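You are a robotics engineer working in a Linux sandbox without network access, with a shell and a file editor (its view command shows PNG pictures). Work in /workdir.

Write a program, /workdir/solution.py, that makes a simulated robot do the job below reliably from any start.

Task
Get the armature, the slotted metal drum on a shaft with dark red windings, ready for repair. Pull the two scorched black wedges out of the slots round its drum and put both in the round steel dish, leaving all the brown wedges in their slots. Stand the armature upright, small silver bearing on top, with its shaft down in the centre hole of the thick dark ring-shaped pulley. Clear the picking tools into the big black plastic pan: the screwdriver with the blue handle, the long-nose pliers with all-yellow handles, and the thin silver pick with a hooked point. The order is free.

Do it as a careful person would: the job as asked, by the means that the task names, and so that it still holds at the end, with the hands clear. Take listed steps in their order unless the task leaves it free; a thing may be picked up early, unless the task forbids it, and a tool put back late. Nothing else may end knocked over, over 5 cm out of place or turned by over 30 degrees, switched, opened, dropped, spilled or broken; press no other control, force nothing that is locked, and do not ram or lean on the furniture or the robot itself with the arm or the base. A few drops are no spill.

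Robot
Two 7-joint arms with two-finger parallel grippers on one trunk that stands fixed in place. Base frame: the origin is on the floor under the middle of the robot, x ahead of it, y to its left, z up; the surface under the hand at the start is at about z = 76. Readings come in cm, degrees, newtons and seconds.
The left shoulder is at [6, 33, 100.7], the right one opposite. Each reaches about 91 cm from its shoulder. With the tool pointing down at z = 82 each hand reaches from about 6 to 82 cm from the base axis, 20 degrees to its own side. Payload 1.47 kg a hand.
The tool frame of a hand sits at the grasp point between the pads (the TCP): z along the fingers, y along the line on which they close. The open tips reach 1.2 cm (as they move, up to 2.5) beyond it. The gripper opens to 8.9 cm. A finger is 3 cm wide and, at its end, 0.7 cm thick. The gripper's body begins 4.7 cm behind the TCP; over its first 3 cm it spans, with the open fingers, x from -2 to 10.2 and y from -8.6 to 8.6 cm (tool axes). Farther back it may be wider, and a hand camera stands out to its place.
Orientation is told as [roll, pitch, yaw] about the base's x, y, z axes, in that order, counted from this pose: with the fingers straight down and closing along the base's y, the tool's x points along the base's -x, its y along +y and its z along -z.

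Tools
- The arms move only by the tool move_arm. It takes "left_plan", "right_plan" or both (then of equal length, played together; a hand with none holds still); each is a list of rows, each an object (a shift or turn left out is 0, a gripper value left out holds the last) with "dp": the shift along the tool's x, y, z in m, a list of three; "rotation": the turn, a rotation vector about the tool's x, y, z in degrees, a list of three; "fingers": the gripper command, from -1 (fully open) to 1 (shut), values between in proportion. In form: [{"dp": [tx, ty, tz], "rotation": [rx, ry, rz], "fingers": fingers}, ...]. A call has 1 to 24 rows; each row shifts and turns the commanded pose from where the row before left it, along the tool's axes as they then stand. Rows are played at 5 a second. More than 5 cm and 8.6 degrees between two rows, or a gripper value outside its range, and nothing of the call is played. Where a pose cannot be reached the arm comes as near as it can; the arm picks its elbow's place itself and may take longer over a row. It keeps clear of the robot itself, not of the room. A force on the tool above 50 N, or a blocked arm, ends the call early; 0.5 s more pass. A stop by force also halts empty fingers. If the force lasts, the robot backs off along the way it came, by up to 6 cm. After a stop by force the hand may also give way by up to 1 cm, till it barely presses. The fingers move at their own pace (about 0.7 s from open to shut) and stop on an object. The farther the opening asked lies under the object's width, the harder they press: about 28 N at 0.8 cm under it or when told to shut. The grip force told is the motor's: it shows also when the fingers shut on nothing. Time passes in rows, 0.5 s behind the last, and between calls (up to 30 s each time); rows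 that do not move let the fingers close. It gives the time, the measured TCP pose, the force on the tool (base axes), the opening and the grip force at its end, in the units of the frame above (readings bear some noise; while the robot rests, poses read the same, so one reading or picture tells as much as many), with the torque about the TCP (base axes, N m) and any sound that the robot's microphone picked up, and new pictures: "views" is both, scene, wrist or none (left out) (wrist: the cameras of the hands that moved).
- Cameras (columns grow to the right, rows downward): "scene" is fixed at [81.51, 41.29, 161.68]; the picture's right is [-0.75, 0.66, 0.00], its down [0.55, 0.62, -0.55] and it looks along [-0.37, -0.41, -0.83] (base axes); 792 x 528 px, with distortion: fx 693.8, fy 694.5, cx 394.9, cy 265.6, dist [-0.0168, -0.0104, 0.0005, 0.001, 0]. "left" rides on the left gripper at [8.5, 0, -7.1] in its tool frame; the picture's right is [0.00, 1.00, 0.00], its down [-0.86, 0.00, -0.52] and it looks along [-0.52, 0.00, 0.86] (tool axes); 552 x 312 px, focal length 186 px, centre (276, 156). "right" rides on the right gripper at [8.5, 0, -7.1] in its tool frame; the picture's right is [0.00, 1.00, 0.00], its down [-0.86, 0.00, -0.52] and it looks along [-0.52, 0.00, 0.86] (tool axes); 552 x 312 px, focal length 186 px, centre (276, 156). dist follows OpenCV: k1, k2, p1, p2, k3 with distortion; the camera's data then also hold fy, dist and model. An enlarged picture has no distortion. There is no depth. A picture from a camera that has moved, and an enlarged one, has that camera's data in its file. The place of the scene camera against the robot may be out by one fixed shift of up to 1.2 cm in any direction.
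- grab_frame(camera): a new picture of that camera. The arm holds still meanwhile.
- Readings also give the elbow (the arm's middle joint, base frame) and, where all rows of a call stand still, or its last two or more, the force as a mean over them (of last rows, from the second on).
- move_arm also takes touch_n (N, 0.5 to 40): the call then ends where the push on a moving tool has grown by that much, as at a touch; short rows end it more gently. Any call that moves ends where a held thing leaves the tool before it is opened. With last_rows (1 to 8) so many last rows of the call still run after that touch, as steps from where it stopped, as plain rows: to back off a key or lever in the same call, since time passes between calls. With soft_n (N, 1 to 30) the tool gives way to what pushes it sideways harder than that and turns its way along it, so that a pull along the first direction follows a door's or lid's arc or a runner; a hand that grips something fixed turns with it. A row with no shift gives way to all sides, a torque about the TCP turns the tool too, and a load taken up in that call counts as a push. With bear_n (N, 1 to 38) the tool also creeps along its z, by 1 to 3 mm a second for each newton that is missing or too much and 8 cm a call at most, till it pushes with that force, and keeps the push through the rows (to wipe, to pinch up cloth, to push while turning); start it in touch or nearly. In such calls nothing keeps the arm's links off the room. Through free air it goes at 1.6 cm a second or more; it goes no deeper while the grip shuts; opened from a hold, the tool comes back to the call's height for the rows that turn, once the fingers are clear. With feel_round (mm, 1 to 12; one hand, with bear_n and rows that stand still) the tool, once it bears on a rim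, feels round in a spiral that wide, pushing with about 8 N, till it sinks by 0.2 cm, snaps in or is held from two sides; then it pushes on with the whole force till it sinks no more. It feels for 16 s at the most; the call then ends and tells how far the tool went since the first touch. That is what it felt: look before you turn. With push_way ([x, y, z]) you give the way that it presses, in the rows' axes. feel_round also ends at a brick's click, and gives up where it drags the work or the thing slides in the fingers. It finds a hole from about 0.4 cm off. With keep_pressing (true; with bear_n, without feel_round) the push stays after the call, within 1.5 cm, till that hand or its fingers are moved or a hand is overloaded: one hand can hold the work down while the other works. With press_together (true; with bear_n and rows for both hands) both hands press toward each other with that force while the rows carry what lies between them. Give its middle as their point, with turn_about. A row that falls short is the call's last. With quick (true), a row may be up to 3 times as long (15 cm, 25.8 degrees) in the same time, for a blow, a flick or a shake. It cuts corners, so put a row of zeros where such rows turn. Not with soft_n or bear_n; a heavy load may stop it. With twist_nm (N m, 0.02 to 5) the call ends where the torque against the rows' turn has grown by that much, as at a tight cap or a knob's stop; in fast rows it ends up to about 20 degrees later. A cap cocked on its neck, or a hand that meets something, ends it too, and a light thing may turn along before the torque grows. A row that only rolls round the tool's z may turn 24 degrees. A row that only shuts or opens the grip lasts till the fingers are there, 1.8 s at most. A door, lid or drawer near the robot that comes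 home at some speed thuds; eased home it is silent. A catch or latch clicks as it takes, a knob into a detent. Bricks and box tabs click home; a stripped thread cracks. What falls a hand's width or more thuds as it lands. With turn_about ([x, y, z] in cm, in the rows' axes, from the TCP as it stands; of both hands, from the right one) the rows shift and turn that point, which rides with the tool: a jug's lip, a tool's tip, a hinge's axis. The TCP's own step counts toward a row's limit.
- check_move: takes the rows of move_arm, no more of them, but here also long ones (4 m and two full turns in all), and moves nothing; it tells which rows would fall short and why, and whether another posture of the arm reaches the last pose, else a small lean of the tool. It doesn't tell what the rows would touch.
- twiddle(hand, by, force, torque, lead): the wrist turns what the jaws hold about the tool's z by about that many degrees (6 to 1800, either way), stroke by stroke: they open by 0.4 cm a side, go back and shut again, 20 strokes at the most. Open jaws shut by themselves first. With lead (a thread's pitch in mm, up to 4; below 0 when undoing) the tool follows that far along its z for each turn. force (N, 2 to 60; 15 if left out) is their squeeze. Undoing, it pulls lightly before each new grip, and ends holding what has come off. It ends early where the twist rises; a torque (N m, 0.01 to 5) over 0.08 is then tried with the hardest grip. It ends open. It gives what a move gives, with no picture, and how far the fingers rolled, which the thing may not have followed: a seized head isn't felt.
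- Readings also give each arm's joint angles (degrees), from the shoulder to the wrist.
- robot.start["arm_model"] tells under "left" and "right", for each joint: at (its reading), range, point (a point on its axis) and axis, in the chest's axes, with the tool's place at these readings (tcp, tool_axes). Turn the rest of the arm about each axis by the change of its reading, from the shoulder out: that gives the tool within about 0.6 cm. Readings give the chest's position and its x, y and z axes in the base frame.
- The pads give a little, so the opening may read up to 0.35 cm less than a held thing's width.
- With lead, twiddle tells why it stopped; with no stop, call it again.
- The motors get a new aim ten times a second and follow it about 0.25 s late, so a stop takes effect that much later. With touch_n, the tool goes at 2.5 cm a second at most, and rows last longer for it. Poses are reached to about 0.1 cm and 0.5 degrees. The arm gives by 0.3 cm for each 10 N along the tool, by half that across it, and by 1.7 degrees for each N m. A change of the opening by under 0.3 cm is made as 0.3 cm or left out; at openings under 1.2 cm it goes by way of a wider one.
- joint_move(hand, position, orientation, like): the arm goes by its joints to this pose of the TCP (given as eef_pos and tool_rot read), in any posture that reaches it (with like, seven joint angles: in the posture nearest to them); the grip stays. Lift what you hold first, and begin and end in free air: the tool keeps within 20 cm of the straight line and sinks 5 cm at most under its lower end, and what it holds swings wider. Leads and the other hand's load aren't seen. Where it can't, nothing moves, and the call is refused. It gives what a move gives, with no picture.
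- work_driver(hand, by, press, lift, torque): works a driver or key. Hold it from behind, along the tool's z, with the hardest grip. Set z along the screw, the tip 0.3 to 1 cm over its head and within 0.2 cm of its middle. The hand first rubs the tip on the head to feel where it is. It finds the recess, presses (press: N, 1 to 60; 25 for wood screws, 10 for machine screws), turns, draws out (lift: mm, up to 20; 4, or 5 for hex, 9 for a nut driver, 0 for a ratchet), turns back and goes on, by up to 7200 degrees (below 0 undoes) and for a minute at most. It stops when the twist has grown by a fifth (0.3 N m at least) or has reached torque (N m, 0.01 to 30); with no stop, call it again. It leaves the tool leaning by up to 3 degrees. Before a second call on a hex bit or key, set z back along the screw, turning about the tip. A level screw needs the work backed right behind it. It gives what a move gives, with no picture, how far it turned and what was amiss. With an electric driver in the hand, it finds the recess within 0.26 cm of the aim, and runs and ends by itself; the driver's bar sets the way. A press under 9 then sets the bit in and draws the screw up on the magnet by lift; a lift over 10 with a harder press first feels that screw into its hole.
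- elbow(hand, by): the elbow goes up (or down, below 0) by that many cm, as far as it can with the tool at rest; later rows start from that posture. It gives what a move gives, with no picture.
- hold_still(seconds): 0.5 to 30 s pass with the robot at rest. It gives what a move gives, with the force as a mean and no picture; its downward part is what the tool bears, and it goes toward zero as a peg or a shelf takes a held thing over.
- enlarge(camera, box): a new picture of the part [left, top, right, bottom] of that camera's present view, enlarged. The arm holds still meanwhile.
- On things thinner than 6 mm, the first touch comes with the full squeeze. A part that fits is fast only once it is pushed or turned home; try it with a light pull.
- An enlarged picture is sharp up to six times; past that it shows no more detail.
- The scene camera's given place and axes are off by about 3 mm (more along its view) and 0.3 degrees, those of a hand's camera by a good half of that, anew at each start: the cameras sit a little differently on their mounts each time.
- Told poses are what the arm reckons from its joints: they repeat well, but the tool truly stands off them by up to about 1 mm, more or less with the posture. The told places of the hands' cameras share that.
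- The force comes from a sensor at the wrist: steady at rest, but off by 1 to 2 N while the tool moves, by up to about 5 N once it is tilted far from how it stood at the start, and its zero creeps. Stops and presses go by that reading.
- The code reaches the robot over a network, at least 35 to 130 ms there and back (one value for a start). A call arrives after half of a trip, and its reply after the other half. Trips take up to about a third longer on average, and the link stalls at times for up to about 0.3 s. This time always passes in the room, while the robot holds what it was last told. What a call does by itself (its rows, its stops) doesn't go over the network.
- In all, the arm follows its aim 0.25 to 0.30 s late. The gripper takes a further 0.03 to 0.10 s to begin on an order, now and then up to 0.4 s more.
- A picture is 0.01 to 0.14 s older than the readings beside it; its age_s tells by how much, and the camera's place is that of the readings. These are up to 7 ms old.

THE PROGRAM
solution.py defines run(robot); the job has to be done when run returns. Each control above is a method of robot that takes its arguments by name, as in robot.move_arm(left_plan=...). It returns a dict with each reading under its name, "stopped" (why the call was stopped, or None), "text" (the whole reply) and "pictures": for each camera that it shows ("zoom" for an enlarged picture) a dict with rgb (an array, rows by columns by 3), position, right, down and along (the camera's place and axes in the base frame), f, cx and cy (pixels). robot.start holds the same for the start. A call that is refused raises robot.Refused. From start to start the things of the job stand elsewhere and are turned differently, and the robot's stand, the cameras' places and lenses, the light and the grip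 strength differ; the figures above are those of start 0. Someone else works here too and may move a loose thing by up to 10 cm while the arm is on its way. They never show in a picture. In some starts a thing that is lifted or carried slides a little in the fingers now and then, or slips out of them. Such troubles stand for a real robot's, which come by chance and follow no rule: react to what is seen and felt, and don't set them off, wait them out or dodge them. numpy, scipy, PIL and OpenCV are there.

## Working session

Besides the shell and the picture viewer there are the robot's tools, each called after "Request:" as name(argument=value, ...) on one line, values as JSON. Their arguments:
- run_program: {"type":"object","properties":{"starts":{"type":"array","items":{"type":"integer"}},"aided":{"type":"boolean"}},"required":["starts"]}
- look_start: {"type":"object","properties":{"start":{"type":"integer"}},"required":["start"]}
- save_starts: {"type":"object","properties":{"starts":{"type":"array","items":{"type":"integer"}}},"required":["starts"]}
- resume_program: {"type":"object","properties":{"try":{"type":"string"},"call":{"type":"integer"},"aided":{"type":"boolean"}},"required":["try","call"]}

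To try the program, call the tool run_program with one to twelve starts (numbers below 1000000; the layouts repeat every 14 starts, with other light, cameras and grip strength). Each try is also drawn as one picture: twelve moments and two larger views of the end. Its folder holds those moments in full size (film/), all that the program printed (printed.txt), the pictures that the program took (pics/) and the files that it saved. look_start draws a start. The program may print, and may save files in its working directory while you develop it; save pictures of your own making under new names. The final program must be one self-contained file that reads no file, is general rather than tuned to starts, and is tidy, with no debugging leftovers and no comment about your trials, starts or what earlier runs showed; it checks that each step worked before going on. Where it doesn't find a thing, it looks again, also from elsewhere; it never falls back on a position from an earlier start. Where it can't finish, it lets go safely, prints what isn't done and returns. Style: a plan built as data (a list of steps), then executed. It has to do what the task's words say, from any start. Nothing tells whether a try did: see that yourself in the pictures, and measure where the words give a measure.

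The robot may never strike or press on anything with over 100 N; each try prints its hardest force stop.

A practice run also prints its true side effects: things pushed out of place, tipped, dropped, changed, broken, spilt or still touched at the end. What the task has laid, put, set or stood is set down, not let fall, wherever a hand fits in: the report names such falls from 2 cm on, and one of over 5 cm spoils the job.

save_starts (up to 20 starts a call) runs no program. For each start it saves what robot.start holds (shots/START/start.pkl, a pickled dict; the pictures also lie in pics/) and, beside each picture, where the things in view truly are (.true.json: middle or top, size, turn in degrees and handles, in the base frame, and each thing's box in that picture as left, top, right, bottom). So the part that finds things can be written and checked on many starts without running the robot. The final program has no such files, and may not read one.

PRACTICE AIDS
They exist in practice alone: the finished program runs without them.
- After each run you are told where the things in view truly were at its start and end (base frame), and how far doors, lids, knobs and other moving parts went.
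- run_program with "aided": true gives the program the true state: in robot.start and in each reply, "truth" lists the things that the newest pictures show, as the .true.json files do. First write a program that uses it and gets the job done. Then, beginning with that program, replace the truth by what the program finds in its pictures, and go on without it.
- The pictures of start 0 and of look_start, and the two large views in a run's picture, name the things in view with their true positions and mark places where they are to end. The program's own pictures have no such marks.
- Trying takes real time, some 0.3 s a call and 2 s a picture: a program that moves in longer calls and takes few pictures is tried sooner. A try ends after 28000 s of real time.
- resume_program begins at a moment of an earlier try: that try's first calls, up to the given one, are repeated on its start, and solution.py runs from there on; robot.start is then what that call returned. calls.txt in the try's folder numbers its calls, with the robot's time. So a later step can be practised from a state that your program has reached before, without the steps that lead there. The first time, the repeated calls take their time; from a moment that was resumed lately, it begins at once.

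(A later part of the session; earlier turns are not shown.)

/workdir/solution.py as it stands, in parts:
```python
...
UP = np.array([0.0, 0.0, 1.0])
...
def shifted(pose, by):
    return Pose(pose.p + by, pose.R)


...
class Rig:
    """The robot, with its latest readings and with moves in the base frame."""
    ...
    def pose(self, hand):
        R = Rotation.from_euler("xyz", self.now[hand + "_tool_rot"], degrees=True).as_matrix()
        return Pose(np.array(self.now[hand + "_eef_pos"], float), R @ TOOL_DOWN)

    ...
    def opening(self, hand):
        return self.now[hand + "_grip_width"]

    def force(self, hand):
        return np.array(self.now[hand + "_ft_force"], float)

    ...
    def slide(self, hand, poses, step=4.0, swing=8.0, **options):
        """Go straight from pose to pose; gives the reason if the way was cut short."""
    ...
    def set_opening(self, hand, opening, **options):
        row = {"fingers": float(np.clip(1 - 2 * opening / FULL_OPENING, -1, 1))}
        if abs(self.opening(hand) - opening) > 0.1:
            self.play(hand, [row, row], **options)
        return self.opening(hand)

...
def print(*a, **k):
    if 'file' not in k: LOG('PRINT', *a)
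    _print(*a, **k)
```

Request:
run_program(starts=[0,10], aided=true)

```text
start 0: the program ran to its end; ended at 745 s after 435 calls; force stops 0; side effects: wedge was dropped, not set down; scorched slot wedge was let fall 7 cm into its place; picture: runs/009_start0/film.png
truly, at the start (base frame, cm): scorched slot wedge middle [64.1, 5.1, 83.7], turned -132.0 degrees; steel parts dish middle [32.8, -11.6, 78.1], turned 37.0 degrees; scorched slot wedge middle [61.6, 7.0, 83.3], turned -132.0 degrees; armature middle [62.7, 5.2, 80.2], turned -132.0 degrees; pulley bore top [75.2, 8.1, 76.8], turned -90.0 degrees; screwdriver middle [67.0, -15.1, 77.8], turned 17.0 degrees; drain pan middle [28.6, 16.3, 78.9], turned -176.0 degrees; long nose pliers middle [69.5, -19.1, 77.0], turned 14.0 degrees; hook pick middle [59.7, 11.9, 76.9], turned -32.0 degrees; armature bearing middle [60.4, 2.6, 82.9], turned to -0.0 degrees (shut 0.0, open 360.0); wire scrap middle [54.5, 3.4, 76.6], turned -82.0 degrees; extension bar middle [61.4, -0.6, 77.0], turned -164.0 degrees; deep socket middle [64.2, -4.5, 77.3], turned -129.0 degrees; slot wedge middle [64.2, 6.8, 82.9], turned -132.0 degrees; compressor shaft middle [57.6, 25.4, 87.8], turned to -0.0 degrees (shut 0.0, open 360.0); long nose pliers handle middle [68.2, -17.8, 77.0], turned to 0.0 degrees (shut 0.0, open 32.0)
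truly, at the end (base frame, cm): scorched slot wedge middle [66.2, 1.2, 76.6], turned 39.0 degrees; steel parts dish middle [32.8, -11.6, 78.1], turned 37.0 degrees; armature middle [75.1, 8.0, 82.3], turned 16.0 degrees; pulley bore top [75.2, 8.1, 76.8], turned -90.0 degrees; screwdriver middle [29.9, 17.9, 77.7], turned 9.0 degrees; drain pan middle [28.6, 16.1, 78.9], turned -176.0 degrees; long nose pliers middle [30.1, 12.3, 76.9], turned 2.0 degrees; hook pick middle [59.7, 11.9, 76.9], turned -32.0 degrees
truly, parts that move: armature bearing turns from 0 (shut) to 360 (open) degrees: -0 at the start, -2.4 to -0 on the way, -2.4 at the end; compressor shaft turns from 0 (shut) to 360 (open) degrees: -0 at the start, -0 to -0 on the way, -0 at the end; long nose pliers handle turns from 0 (shut) to 32 (open) degrees: 0 at the start, 0 to 0 on the way, -0 at the end; puller tip slides from -50 (shut) to 20 (open) mm: -0 at the start, -0 to -0 on the way, -0 at the end; puller right jaw turns from -8 (shut) to 30 (open) degrees: -0 at the start, -0 to -0 on the way, -0 at the end; pulley bearing turns from 0 (shut) to 360 (open) degrees: -0 at the start, -0 to -0 on the way, -0 at the end; puller screw turns from 0 (shut) to 360 (open) degrees: -0 at the start, -0 to -0 on the way, -0 at the end; puller left jaw turns from -8 (shut) to 30 (open) degrees: -0 at the start, -0 to -0 on the way, -0 at the end
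Setback on the way to 'the armature stands upright in the pulley': the armature slipped out of the fingers.
Setback on the way to 'one scorched wedge lies in the dish': the wedge is not where it seemed to be.
Setback on the way to 'one scorched wedge lies in the dish': no scorched wedge is to be seen in the drum.
Setback on the way to 'one scorched wedge lies in the dish': the wedge is not where it seemed to be.
Setback on the way to 'one scorched wedge lies in the dish': no scorched wedge is to be seen in the drum.
Setback on the way to 'one scorched wedge lies in the dish': the wedge is not where it seemed to be.
Setback on the way to 'both scorched wedges lie in the dish': the wedge is not where it seemed to be.
Setback on the way to 'both scorched wedges lie in the dish': no scorched wedge is to be seen in the drum.
Setback on the way to 'both scorched wedges lie in the dish': the wedge is not where it seemed to be.
Setback on the way to 'both scorched wedges lie in the dish': no scorched wedge is to be seen in the drum.
Setback on the way to 'both scorched wedges lie in the dish': the wedge is not where it seemed to be.
Setback on the way to 'the pick lies in the pan': the hand met something on its way.
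Setback on the way to 'the pick lies in the pan': no clear way for the right arm.
Setback on the way to 'the pick lies in the pan': no clear way for the right arm.
Setback on the way to 'the pick lies in the pan': the pick has been moved.
Setback on the way to 'the pick lies in the pan': no clear way for the right arm.
Not done: one scorched wedge lies in the dish; both scorched wedges lie in the dish; the pick lies in the pan.

start 10: the program ran to its end; ended at 816 s after 443 calls; force stops 0; side effects: none; picture: runs/009_start10/film.png
truly, at the start (base frame, cm): steel parts dish middle [43.1, -28.2, 78.1], turned -20.0 degrees; scorched slot wedge middle [66.6, 12.0, 83.3], turned -132.0 degrees; armature middle [67.7, 10.2, 80.2], turned -132.0 degrees; pulley bore top [80.2, 13.1, 76.8], turned -90.0 degrees; screwdriver middle [72.0, -10.1, 77.8], turned 17.0 degrees; drain pan middle [36.2, 40.8, 78.9], turned -50.0 degrees; long nose pliers middle [74.5, -14.1, 77.0], turned 14.0 degrees; hook pick middle [64.7, 16.9, 76.9], turned -32.0 degrees; compressor shaft middle [62.6, 30.4, 87.8], turned to -0.0 degrees (shut 0.0, open 360.0); socket wrench middle [58.4, 20.0, 76.8], turned 4.0 degrees; armature bearing middle [65.4, 7.6, 82.9], turned to -0.0 degrees (shut 0.0, open 360.0); compressor middle [63.0, 31.1, 82.0], turned -90.0 degrees
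truly, at the end (base frame, cm): steel parts dish middle [43.1, -28.2, 78.1], turned -20.0 degrees; armature middle [80.1, 13.1, 82.3], turned 13.0 degrees; screwdriver middle [35.3, 39.8, 77.7], turned 129.0 degrees; drain pan middle [35.9, 41.5, 78.9], turned -52.0 degrees; long nose pliers middle [48.4, 28.9, 76.5], turned 95.0 degrees; hook pick middle [64.7, 16.9, 76.9], turned -32.0 degrees
truly, parts that move: compressor shaft turns from 0 (shut) to 360 (open) degrees: -0 at the start, -0 to -0 on the way, -0 at the end; armature bearing turns from 0 (shut) to 360 (open) degrees: -0 at the start, -2.8 to -0 on the way, -2.8 at the end; long nose pliers handle turns from 0 (shut) to 32 (open) degrees: 0 at the start, 0 to 2.8 on the way, 0.4 at the end; puller tip slides from -50 (shut) to 20 (open) mm: -0 at the start, -0 to -0 on the way, -0 at the end; puller right jaw turns from -8 (shut) to 30 (open) degrees: -0 at the start, -0 to -0 on the way, -0 at the end; pulley bearing turns from 0 (shut) to 360 (open) degrees: -0 at the start, -0 to -0 on the way, 0 at the end; puller left jaw turns from -8 (shut) to 30 (open) degrees: -0 at the start, -0 to -0 on the way, -0 at the end; puller screw turns from 0 (shut) to 360 (open) degrees: -0 at the start, -0 to -0 on the way, -0 at the end
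Setback on the way to 'the armature stands upright in the pulley': the armature slipped out of the fingers.
Setback on the way to 'one scorched wedge lies in the dish': the wedge is not where it seemed to be.
Setback on the way to 'one scorched wedge lies in the dish': the wedge is not where it seemed to be.
Setback on the way to 'one scorched wedge lies in the dish': the wedge is not where it seemed to be.
Setback on the way to 'one scorched wedge lies in the dish': the wedge is not where it seemed to be.
Setback on the way to 'both scorched wedges lie in the dish': the wedge is not where it seemed to be.
Setback on the way to 'both scorched wedges lie in the dish': the wedge is not where it seemed to be.
Setback on the way to 'both scorched wedges lie in the dish': the wedge is not where it seemed to be.
Setback on the way to 'both scorched wedges lie in the dish': the wedge is not where it seemed to be.
Setback on the way to 'both scorched wedges lie in the dish': the wedge is not where it seemed to be.
Setback on the way to 'the pick lies in the pan': the pick has been moved.
Setback on the way to 'the pick lies in the pan': the pick has been moved.
Setback on the way to 'the pick lies in the pan': the pick has been moved.
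Setback on the way to 'the pick lies in the pan': no clear way for the left arm.
Setback on the way to 'the pick lies in the pan': the pick has been moved.
Setback on the way to 'the pliers lie in the pan': the pliers slipped out of the fingers.
Setback on the way to 'the pliers lie in the pan': the fingers closed to 0.00 cm, not on something 3.8 cm wide.
Setback on the way to 'the pliers lie in the pan': the pliers slipped out of the fingers.
Setback on the way to 'the pliers lie in the pan': the fingers closed to 0.00 cm, not on something 3.8 cm wide.
Setback on the way to 'the pliers lie in the pan': the fingers closed to 0.00 cm, not on something 3.8 cm wide.
Not done: one scorched wedge lies in the dish; both scorched wedges lie in the dish; the pliers lie in the pan.
```

```bash
cd /workdir && wc -l src/*.py | tail -12; head -62 runs/009_start0/log.txt | cut -c1-150
```

```text
  122 src/a_geom.py
  120 src/b_kin.py
  160 src/c_rig.py
  216 src/d_vision.py
  155 src/e_armature.py
  164 src/f_routes.py
  224 src/g_eyes.py
  264 src/h_job.py
   35 src/i_plan.py
 1460 total
SURVEY 0
  v5 pulley 0.85 err [0.05, -0.15] 0
  v6 armature 0.3 err [19.51, -28.17, -0.19] 100.9
  v8 armature 0.3 err [19.5, -28.16, -0.18] 101.1
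  v9 armature 0.14 err [32.33, -34.92, -0.11] 137.2
  v10 armature 0.59 err [0.23, 0.04, -0.44] 2.5
  v11 armature_at 0.58 err [0.02, -0.25, -0.29] 2.2
  signs [(36, 0.65), (65, 0.45), (-18, 0.42), (-52, 0.24)] true [-18, 35]
ROUTE armature left (None, 45, True, 124) t 58
  v12 armature_at 0.67 err [-0.04, -0.02, -0.25] 1.0
  clasp left 7.57
  STOP stopped in row 5 (left hand): the held thing left the tool; the commanded pose is now the 
PRINT Setback on the way to 'the armature stands upright in the pulley': the armature slipped out of the fingers.
   ~ armature [62.7, 5.2, 80.2] -132.0 -> [64.0, 4.5, 80.2] -171.0 53
  v13 armature 0.59 err [0.06, -0.37, -0.11] 33.0
  v14 armature_at 0.59 err [0.01, -0.29, -0.1] 32.2
  signs [(47, 0.29), (-57, 0.22), (14, 0.14), (-10, -0.0)] true [9]
  v15 armature_at 0.46 err [-1.16, -0.01, -0.1] 33.1
  signs [(50, 0.3), (5, 0.22), (-63, 0.06)] true [2]
ROUTE armature right (None, 45, True, 175) t 94
  v16 armature_at 0.67 err [0.47, 0.26, -0.35] 32.1
  clasp right 7.51
   ~ armature [64.0, 4.5, 80.2] -171.0 -> [64.2, 3.4, 87.7] 16.0 1
  v17 armature_at 0.74 err [0.13, 0.01, -0.34] 2.6
  v18 pulley 0.78 err [-0.04, -0.07] 0
  STOP stopped in row 16 (right hand): the force on the tool changed by as much as was asked; the
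  lower armature 4.84 of 6.3
   ~ armature [64.2, 3.4, 87.7] 16.0 -> [75.1, 8.0, 82.3] 17.0 0
  v19 armature 0.8 err [0.03, -0.07, -0.09] 1.5
  v20 armature 0.8 err [0.02, -0.08, -0.09] 1.2
  v21 armature_at 0.51 err [-0.11, -0.24, -0.19] 2.1
  signs [(43, 0.41), (8, 0.25), (-42, 0.1), (-57, 0.07)] true [7]
  v22 dish 0.89 err [0.15, -0.3] 0
ROUTE pull right (45, 0) t 146
  REFUSED joint_move was refused: it found no way there; nothing moved
  clasp left 2.64
  v23 armature_at 0.45 err [0.1, -0.03, -0.41] 1.4
  signs [(-33, 0.68), (50, 0.2), (22, 0.18), (-3, 0.08)] true [-34]
PRINT Setback on the way to 'one scorched wedge lies in the dish': the wedge is not where it seemed to be.
  v24 armature 0.77 err [-0.07, -0.32, 0.13] 0.6
  v25 armature_at 0.5 err [-0.15, -0.33, 0.0] 2.0
  signs [(42, 0.37), (7, 0.27), (-43, 0.11), (-14, 0.07)] true [6]
  v26 armature_at 0.6 err [0.09, -0.39, 0.0] 2.5
  signs [(70, 0.72), (46, 0.23), (-40, 0.2), (16, 0.01)] true [75]
  v27 armature_at 0.38 err [-0.03, -0.54, -0.11] 2.4
  v28 armature_at 0.72 err [-1.14, 0.2, 0.07] 0.3
  signs [(11, 0.25), (27, 0.24), (-7, 0.23), (-23, 0.13)] true [155]
PRINT Setback on the way to 'one scorched wedge lies in the dish': no scorched wedge is to be seen in the drum.
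  v29 armature 0.8 err [0.01, -0.09, -0.13] 1.5
  v30 armature_at 0.51 err [-0.08, -0.18, -0.24] 2.9
  signs [(44, 0.47), (9, 0.34), (-39, 0.1), (-57, 0.07)] true [8]
ROUTE pull right (54, 0) t 224
  clasp left 2.64
  v31 armature_at 0.4 err [0.05, -0.26, -0.34] 3.0
  signs [(-34, 0.61), (39, 0.28), (-3, 0.21), (22, 0.16)] true [-34]
PRINT Setback on the way to 'one scorched wedge lies in the dish': the wedge is not where it seemed to be.
  v32 armature 0.8 err [-0.07, -0.39, 0.17] 0.6
  v33 armature_at 0.52 err [-0.18, -0.37, 0.04] 1.7
  signs [(42, 0.39), (7, 0.23), (-14, 0.12), (-41, 0.1)] true [7]
  v34 armature_at 0.6 err [0.07, -0.44, 0.03] 2.4
  signs [(69, 0.68), (43, 0.22), (-39, 0.15)] true [77]
  v35 armature_at 0.37 err [0.03, -0.63, -0.08] 2.5
```

```bash
cd /workdir && sed -n 36,48p runs/009_start0/calls.txt | cut -c1-230; head -22 runs/009_start10/log.txt | cut -c1-170; ls runs/009_start0/film | head -3; cat > dev/show.py <<'E'
import sys,pickle,cv2,numpy as np
d=sys.argv[1]; cols=3; ims=[]
for k in sys.argv[2:]:
    dd,k=(k.split(':') if ':' in k else (d,k))
    v=pickle.load(open(f'/workdir/runs/{dd}/v{int(k):03d}.pkl','rb')); im=cv2.imdecode(v['pic']['rgb'],1)
    im=cv2.resize(im,(552,int(552*im.shape[0]/im.shape[1])))[:312]; cv2.putText(im,f'{dd} v{k}',(4,14),0,.45,(0,255,255),1); ims.append(im)
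while len(ims)%cols: ims.append(0*ims[0])
cv2.imwrite('/tmp/a.png',np.vstack([np.hstack(ims[i:i+cols]) for i in range(0,len(ims),cols)]))
E
python3 dev/show.py 009_start0 11 12 13 14 17 18 21 23 26
```

```text
36 57.4 s joint_move
37 58.3 s move_arm
38 63.7 s move_arm
39 63.8 s enlarge
40 65.1 s move_arm
41 69.6 s move_arm
42 70.9 s move_arm
43 72.9 s move_arm
44 74.2 s move_arm
45 75.8 s move_arm
46 77.1 s move_arm
47 79.9 s joint_move
48 80.8 s move_arm
SURVEY 0
  v5 pulley 0.91 err [-0.17, 0.06] 0
  v6 armature 0.3 err [19.31, -27.99, -0.18] 100.3
  v8 armature 0.29 err [19.27, -27.98, -0.15] 100.5
  v9 armature 0.56 err [0.01, 0.21, -0.35] 3.7
  v10 armature_at 0.58 err [0.09, 0.19, -0.39] 2.9
  signs [(-17, 0.59), (36, 0.58), (63, 0.56), (-54, 0.25)] true [-17, 35]
ROUTE armature left (None, 45, True, 168) t 58
  v11 armature_at 0.63 err [0.34, 0.1, -0.37] 2.1
  feel left 0.15
  clasp left 7.56
  STOP stopped in row 6 (left hand): the held thing left the tool; the commanded pose is now the 
PRINT Setback on the way to 'the armature stands upright in the pulley': the armature slipped out of the fingers.
   ~ armature [67.7, 10.2, 80.2] -132.0 -> [66.5, 12.9, 80.2] -98.0 53
  v12 armature 0.59 err [0.12, 0.11, -0.24] 54.0
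  v13 armature_at 0.59 err [0.03, 0.08, -0.25] 54.1
  signs [(39, 0.49), (70, 0.39), (-60, 0.18), (-44, 0.17)] true [39, 92]
  v14 armature_at 0.42 err [-0.0, -0.83, -0.23] 53.8
  signs [(35, 0.62), (70, 0.6), (-67, 0.39), (6, -0.0)] true [35, 88]
ROUTE armature left (None, 37, True, 172) t 91
  v15 armature_at 0.69 err [0.17, -0.1, -0.02] 54.8
  clasp left 7.56
00_0s.png
01_41s.png
02_64s.png
```

View /tmp/a.png

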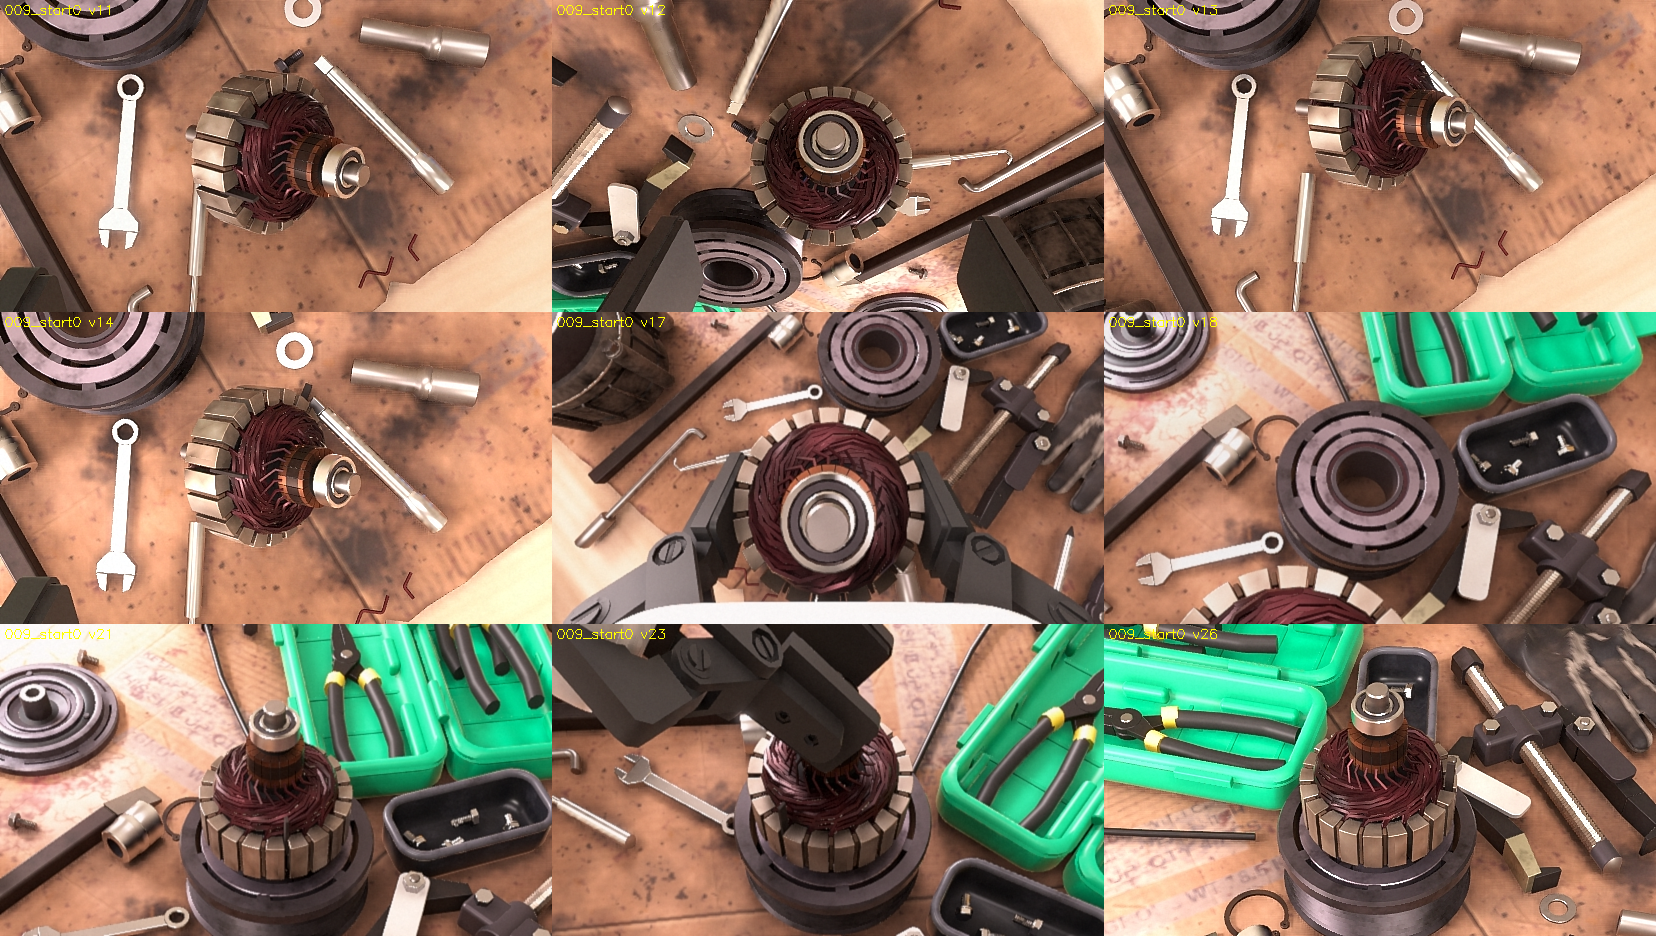

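```bash
cd /workdir && grep -n -A14 "ROUTE pliers" runs/009_start10/log.txt | cut -c1-140 | head -50; cat > /tmp/x.py <<'E'

def run(robot):
    rig = Rig(robot); h = 'left'
    def show():
        r = robot.grab_frame(camera=h); rig.now = rig.now
        t = [t for t in r['truth'] if t['name'] in ('armature', 'armature bearing')]
        print(np.round(rig.pose(h).p, 2), rig.opening(h), rig.now[h + '_finger_force'], rig.force(h), rig.now[h + '_moment'], [(x['centre'], x.get('axis')) for x in t], rig.now['stopped'])
    show(); print(np.round(rig.pose(h).R[:, 2], 2))
    for k in range(5):
        rig.slide(h, [shifted(rig.pose(h), 1.5 * UP)], step=1.5); show()
E
cat src/[a-c]_*.py /tmp/x.py > solution.py
```

```text
160:ROUTE pliers right (0, 0, 18, -13) t 634
161-  v93 pliers 0.86 err [-0.28, 0.12] 1
162-  clasp right 3.96
163-  STOP stopped in row 23 (right hand): the held thing left the tool; the commanded pose is now th
164-PRINT Setback on the way to 'the pliers lie in the pan': the pliers slipped out of the fingers.
165-   ~ long nose pliers [74.5, -14.1, 77.0] 14.0 -> [39.1, -1.5, 76.5] -6.0 0
166-  v94 pliers 0.82 err [-0.01, -0.01] 1
167:ROUTE pliers left (0, 0, 0, -44) t 678
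168-  v95 pliers 0.84 err [0.1, 0.22] 1
169-PRINT Setback on the way to 'the pliers lie in the pan': the fingers closed to 0.00 cm, not on something 3.8 cm wide.
170-   ~ long nose pliers [39.1, -1.5, 76.5] -6.0 -> [39.5, -3.4, 76.5] 7.0 0
171-  v96 pliers 0.83 err [0.08, 0.17] 0
172:ROUTE pliers left (0, 0, 18, 124) t 706
173-  v97 pliers 0.82 err [0.08, 0.06] 0
174-  clasp left 3.8
175-  STOP stopped in row 24 (left hand): the held thing left the tool; the commanded pose is now the
176-PRINT Setback on the way to 'the pliers lie in the pan': the pliers slipped out of the fingers.
177-   ~ drain pan [36.2, 40.8, 78.9] -50.0 -> [35.9, 41.5, 78.9] -52.0 0
178-   ~ long nose pliers [39.5, -3.4, 76.5] 7.0 -> [41.4, 25.9, 76.5] 73.0 0
179-  v98 pliers 0.83 err [-0.26, 0.1] 0
180-  v99 pan 0.83 err [-0.12, 0.06] 1
181:ROUTE pliers left (0, 180, 18, 56) t 744
182-  v100 pliers 0.85 err [0.07, -0.01] -1
183-  STOP stopped in row 11 (left hand): the force on the tool changed by as much as was asked; the 
184-  feel left 1.01
185-PRINT Setback on the way to 'the pliers lie in the pan': the fingers closed to 0.00 cm, not on something 3.8 cm wide.
186-   ~ long nose pliers [41.4, 25.9, 76.5] 73.0 -> [48.2, 28.9, 76.5] 97.0 0
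187-  v101 pliers 0.32 err [-2.44, -0.48] -12
188-  v103 pliers 0.77 err [-0.22, 0.08] -4
189-  v104 pan 0.84 err [-0.12, 0.06] 1
190:ROUTE pliers left (0, 180, 0, 36) t 780
191-  v105 pliers 0.78 err [0.0, -0.04] -2
192-  feel left 0.16
193-PRINT Setback on the way to 'the pliers lie in the pan': the fingers closed to 0.00 cm, not on something 3.8 cm wide.
194-  v106 pliers 0.86 err [-0.16, 0.04] 0
195-  v107 pan 0.89 err [-0.12, 0.06] 1
196-PRINT Not done: one scorched wedge lies in the dish; both scorched wedges lie in the dish; the pliers lie in the pan.
```

Request:
resume_program(try="runs/009_start0", call=42, aided=true)

```text
start 0: the program ran to its end; ended at 77 s after 11 calls; force stops 0; side effects: armature is still touched; picture: runs/010_start0/film.png
truly, at the start (base frame, cm): scorched slot wedge middle [64.1, 5.1, 83.7], turned -132.0 degrees; steel parts dish middle [32.8, -11.6, 78.1], turned 37.0 degrees; scorched slot wedge middle [61.6, 7.0, 83.3], turned -132.0 degrees; armature middle [62.7, 5.2, 80.2], turned -132.0 degrees; pulley bore top [75.2, 8.1, 76.8], turned -90.0 degrees; screwdriver middle [67.0, -15.1, 77.8], turned 17.0 degrees; drain pan middle [28.6, 16.3, 78.9], turned -176.0 degrees; long nose pliers middle [69.5, -19.1, 77.0], turned 14.0 degrees; hook pick middle [59.7, 11.9, 76.9], turned -32.0 degrees; armature bearing middle [60.4, 2.6, 82.9], turned to -0.0 degrees (shut 0.0, open 360.0); wire scrap middle [54.5, 3.4, 76.6], turned -82.0 degrees; extension bar middle [61.4, -0.6, 77.0], turned -164.0 degrees; deep socket middle [64.2, -4.5, 77.3], turned -129.0 degrees; slot wedge middle [64.2, 6.8, 82.9], turned -132.0 degrees; compressor shaft middle [57.6, 25.4, 87.8], turned to -0.0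 degrees (shut 0.0, open 360.0); long nose pliers handle middle [68.2, -17.8, 77.0], turned to 0.0 degrees (shut 0.0, open 32.0)
truly, at the end (base frame, cm): scorched slot wedge middle [64.3, 5.1, 89.5], turned -138.0 degrees; steel parts dish middle [32.8, -11.6, 78.1], turned 37.0 degrees; scorched slot wedge middle [61.9, 7.0, 89.3], turned -138.0 degrees; armature middle [62.8, 5.3, 86.1], turned -138.0 degrees; pulley bore top [75.2, 8.1, 76.8], turned -90.0 degrees; screwdriver middle [67.0, -15.1, 77.8], turned 17.0 degrees; drain pan middle [28.6, 16.3, 78.9], turned -176.0 degrees; long nose pliers middle [69.5, -19.1, 77.0], turned 14.0 degrees; hook pick middle [59.7, 11.9, 76.9], turned -32.0 degrees; slot wedge middle [64.4, 6.8, 88.8], turned -138.0 degrees; slot wedge middle [63.6, 7.5, 88.8], turned -138.0 degrees; armature bearing middle [60.5, 2.7, 88.8], turned to -1.4 degrees (shut 0.0, open 360.0); screw middle [66.6, 2.1, 76.8], turned -80.0 degrees; extension bar middle [61.4, -0.6, 77.0], turned -164.0 degrees; thrust washer middle [68.8, 0.2, 76.6], turned -90.0 degrees; wire scrap middle [54.5, 3.4, 76.6], turned -82.0 degrees
truly, parts that move: armature bearing turns from 0 (shut) to 360 (open) degrees: -0 at the start, -1.4 to -0 on the way, -1.4 at the end; compressor shaft turns from 0 (shut) to 360 (open) degrees: -0 at the start, -0 to -0 on the way, -0 at the end; long nose pliers handle turns from 0 (shut) to 32 (open) degrees: 0 at the start, 0 to 0 on the way, 0 at the end; puller tip slides from -50 (shut) to 20 (open) mm: -0 at the start, -0 to -0 on the way, -0 at the end; puller right jaw turns from -8 (shut) to 30 (open) degrees: -0 at the start, -0 to -0 on the way, -0 at the end; pulley bearing turns from 0 (shut) to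 360 (open) degrees: -0 at the start, -0 to -0 on the way, -0 at the end; puller screw turns from 0 (shut) to 360 (open) degrees: -0 at the start, -0 to -0 on the way, -0 at the end
[62.42  4.91 80.48] 7.57 27.9 [ 0.2 -0.4  0.1] [-0.07, -0.02, 0.0] [([62.7, 5.3, 80.2], None)] None
[ 0.1   0.11 -0.99]
[62.41  4.87 82.05] 7.6 27.6 [ 0.4 -0.2  0.9] [-0.02, -0.08, -0.01] [([62.8, 5.4, 80.2], None), ([60.4, 2.7, 82.9], [-0.53, -0.6, 0.6])] None
[62.52  4.82 83.59] 7.6 28.0 [-0.1 -0.1 -4.6] [-0.01, 0.0, -0.02] [([62.9, 5.3, 81.7], None), ([60.5, 2.7, 84.4], [-0.53, -0.6, 0.6])] None
[62.42  4.94 84.88] 7.6 28.2 [-0.4  0.  -4.9] [-0.01, -0.04, 0.0] [([62.8, 5.4, 83.1], None), ([60.4, 2.7, 85.8], [-0.53, -0.6, 0.6])] None
[62.41  4.83 86.37] 7.6 27.3 [-0.7 -0.1 -4.7] [0.02, -0.09, -0.02] [([62.8, 5.3, 84.6], None), ([60.4, 2.6, 87.3], [-0.53, -0.6, 0.6])] None
[62.4   4.86 87.85] 7.6 27.6 [-0.7  0.1 -5.1] [-0.03, -0.06, -0.02] [([62.8, 5.3, 86.1], None), ([60.4, 2.7, 88.8], [-0.53, -0.6, 0.6])] None
```

```bash
cd /workdir && cat > /tmp/x.py <<'E'

def run(robot):
    rig = Rig(robot); h = 'left'; g = rig.pose(h)
    def where():
        t = [t for t in robot.grab_frame(camera=h)['truth'] if t['name'] == 'armature'][0]; return np.array(t['centre']), t['yaw']
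    c0, _ = where()
    for k, dz in enumerate((0, 0, 0, 0.3, 0.3, 0, -0.3, 0.6, 0, 0)):
        c, _ = where()
        if k:
            rig.slide(h, [shifted(g, c - c0 + dz * UP)], step=0.5); rig.set_opening(h, 0)
        else: robot.hold_still(seconds=3)
        w = rig.opening(h); a = rig.pose(h)
        st = rig.slide(h, [shifted(a, 1.2 * UP)], step=1.2); c1, y = where()
        print(dz, w, 'slide', np.round(rig.pose(h).p - a.p - (c1 - c), 1), y, rig.force(h)[2], st)
        rig.slide(h, [shifted(rig.pose(h), (c[2] - c1[2]) * UP)], step=0.3); rig.set_opening(h, 8.88)
E
cat src/[a-c]_*.py /tmp/x.py > solution.py
```

```text
(no output)
```

Request:
resume_program(try="runs/009_start0", call=42, aided=true)

```text
start 0: the program ran to its end; ended at 142 s after 70 calls; force stops 0; side effects: none; picture: runs/011_start0/film.png
truly, at the start (base frame, cm): scorched slot wedge middle [64.1, 5.1, 83.7], turned -132.0 degrees; steel parts dish middle [32.8, -11.6, 78.1], turned 37.0 degrees; scorched slot wedge middle [61.6, 7.0, 83.3], turned -132.0 degrees; armature middle [62.7, 5.2, 80.2], turned -132.0 degrees; pulley bore top [75.2, 8.1, 76.8], turned -90.0 degrees; screwdriver middle [67.0, -15.1, 77.8], turned 17.0 degrees; drain pan middle [28.6, 16.3, 78.9], turned -176.0 degrees; long nose pliers middle [69.5, -19.1, 77.0], turned 14.0 degrees; hook pick middle [59.7, 11.9, 76.9], turned -32.0 degrees; armature bearing middle [60.4, 2.6, 82.9], turned to -0.0 degrees (shut 0.0, open 360.0); wire scrap middle [54.5, 3.4, 76.6], turned -82.0 degrees; extension bar middle [61.4, -0.6, 77.0], turned -164.0 degrees; deep socket middle [64.2, -4.5, 77.3], turned -129.0 degrees; slot wedge middle [64.2, 6.8, 82.9], turned -132.0 degrees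; compressor shaft middle [57.6, 25.4, 87.8], turned to -0.0 degrees (shut 0.0, open 360.0); long nose pliers handle middle [68.2, -17.8, 77.0], turned to 0.0 degrees (shut 0.0, open 32.0)
truly, at the end (base frame, cm): scorched slot wedge middle [63.9, 5.5, 83.7], turned -132.0 degrees; steel parts dish middle [32.8, -11.6, 78.1], turned 37.0 degrees; scorched slot wedge middle [61.4, 7.4, 83.3], turned -132.0 degrees; armature middle [62.5, 5.6, 80.2], turned -132.0 degrees; pulley bore top [75.2, 8.1, 76.8], turned -90.0 degrees; screwdriver middle [67.0, -15.1, 77.8], turned 17.0 degrees; drain pan middle [28.6, 16.3, 78.9], turned -176.0 degrees; long nose pliers middle [69.5, -19.1, 77.0], turned 14.0 degrees; hook pick middle [59.7, 11.9, 76.9], turned -32.0 degrees; slot wedge middle [63.0, 3.1, 77.9], turned -132.0 degrees; slot wedge middle [64.6, 3.0, 79.3], turned -132.0 degrees; slot wedge middle [65.2, 3.4, 80.1], turned -132.0 degrees; slot wedge middle [65.5, 4.0, 81.0], turned -132.0 degrees; slot wedge middle [65.5, 4.7, 81.8], turned -132.0 degrees; slot wedge middle [65.2, 5.6, 82.4], turned -132.0 degrees; slot wedge middle [59.7, 6.6, 78.5], turned -132.0 degrees
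truly, parts that move: armature bearing turns from 0 (shut) to 360 (open) degrees: -0 at the start, -0.1 to -0 on the way, -0.1 at the end; compressor shaft turns from 0 (shut) to 360 (open) degrees: -0 at the start, -0 to -0 on the way, -0 at the end; long nose pliers handle turns from 0 (shut) to 32 (open) degrees: 0 at the start, 0 to 0 on the way, 0 at the end
0 7.57 slide [-0.2 -0.3  1.3] -135.0 1.5 None
0 7.57 slide [ 0.1  0.  -0.1] -133.0 -4.5 None
0 7.57 slide [ 0.  -0.1 -0.1] -132.0 -4.2 None
0.3 7.6 slide [0.1 0.  0. ] -132.0 -4.6 None
0.3 7.6 slide [0.  0.  0.1] -132.0 -4.5 None
0 7.57 slide [-0.1  0.  -0. ] -131.0 -4.5 None
-0.3 7.57 slide [ 0.1 -0.   0.1] -132.0 -4.8 None
0.6 7.6 slide [ 0.1  0.  -0. ] -132.0 -4.1 None
0 7.57 slide [ 0.   0.  -0.1] -131.0 -4.4 None
0 7.57 slide [-0.1  0.   0.1] -132.0 -4.9 None
```

```bash
cd /workdir; ls; wc -l src/*.py; cat build.sh; ls runs tries 2>/dev/null | head -50
```

```text
build.sh
dev
pics
runs
shots
solution.py
src
start0
  122 src/a_geom.py
  120 src/b_kin.py
  160 src/c_rig.py
  216 src/d_vision.py
  155 src/e_armature.py
  164 src/f_routes.py
  224 src/g_eyes.py
  264 src/h_job.py
   35 src/i_plan.py
 1460 total
#!/bin/sh
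# ./build.sh        -> final program;  ./build.sh dev [extra.py] -> with the probe
cd /workdir; cat src/[a-z]_*.py > solution.py
[ "$1" = dev ] && cat dev/probe.py $2 >> solution.py
python3 -c "import ast;ast.parse(open('solution.py').read())" && wc -l solution.py
runs:
002_start0
003_start0
004_start0
005_start0
006_start0
007_start0
008_start1
008_start10
008_start11
008_start12
008_start13
008_start16
008_start3
008_start5
009_start0
009_start10
010_start0
011_start0
```

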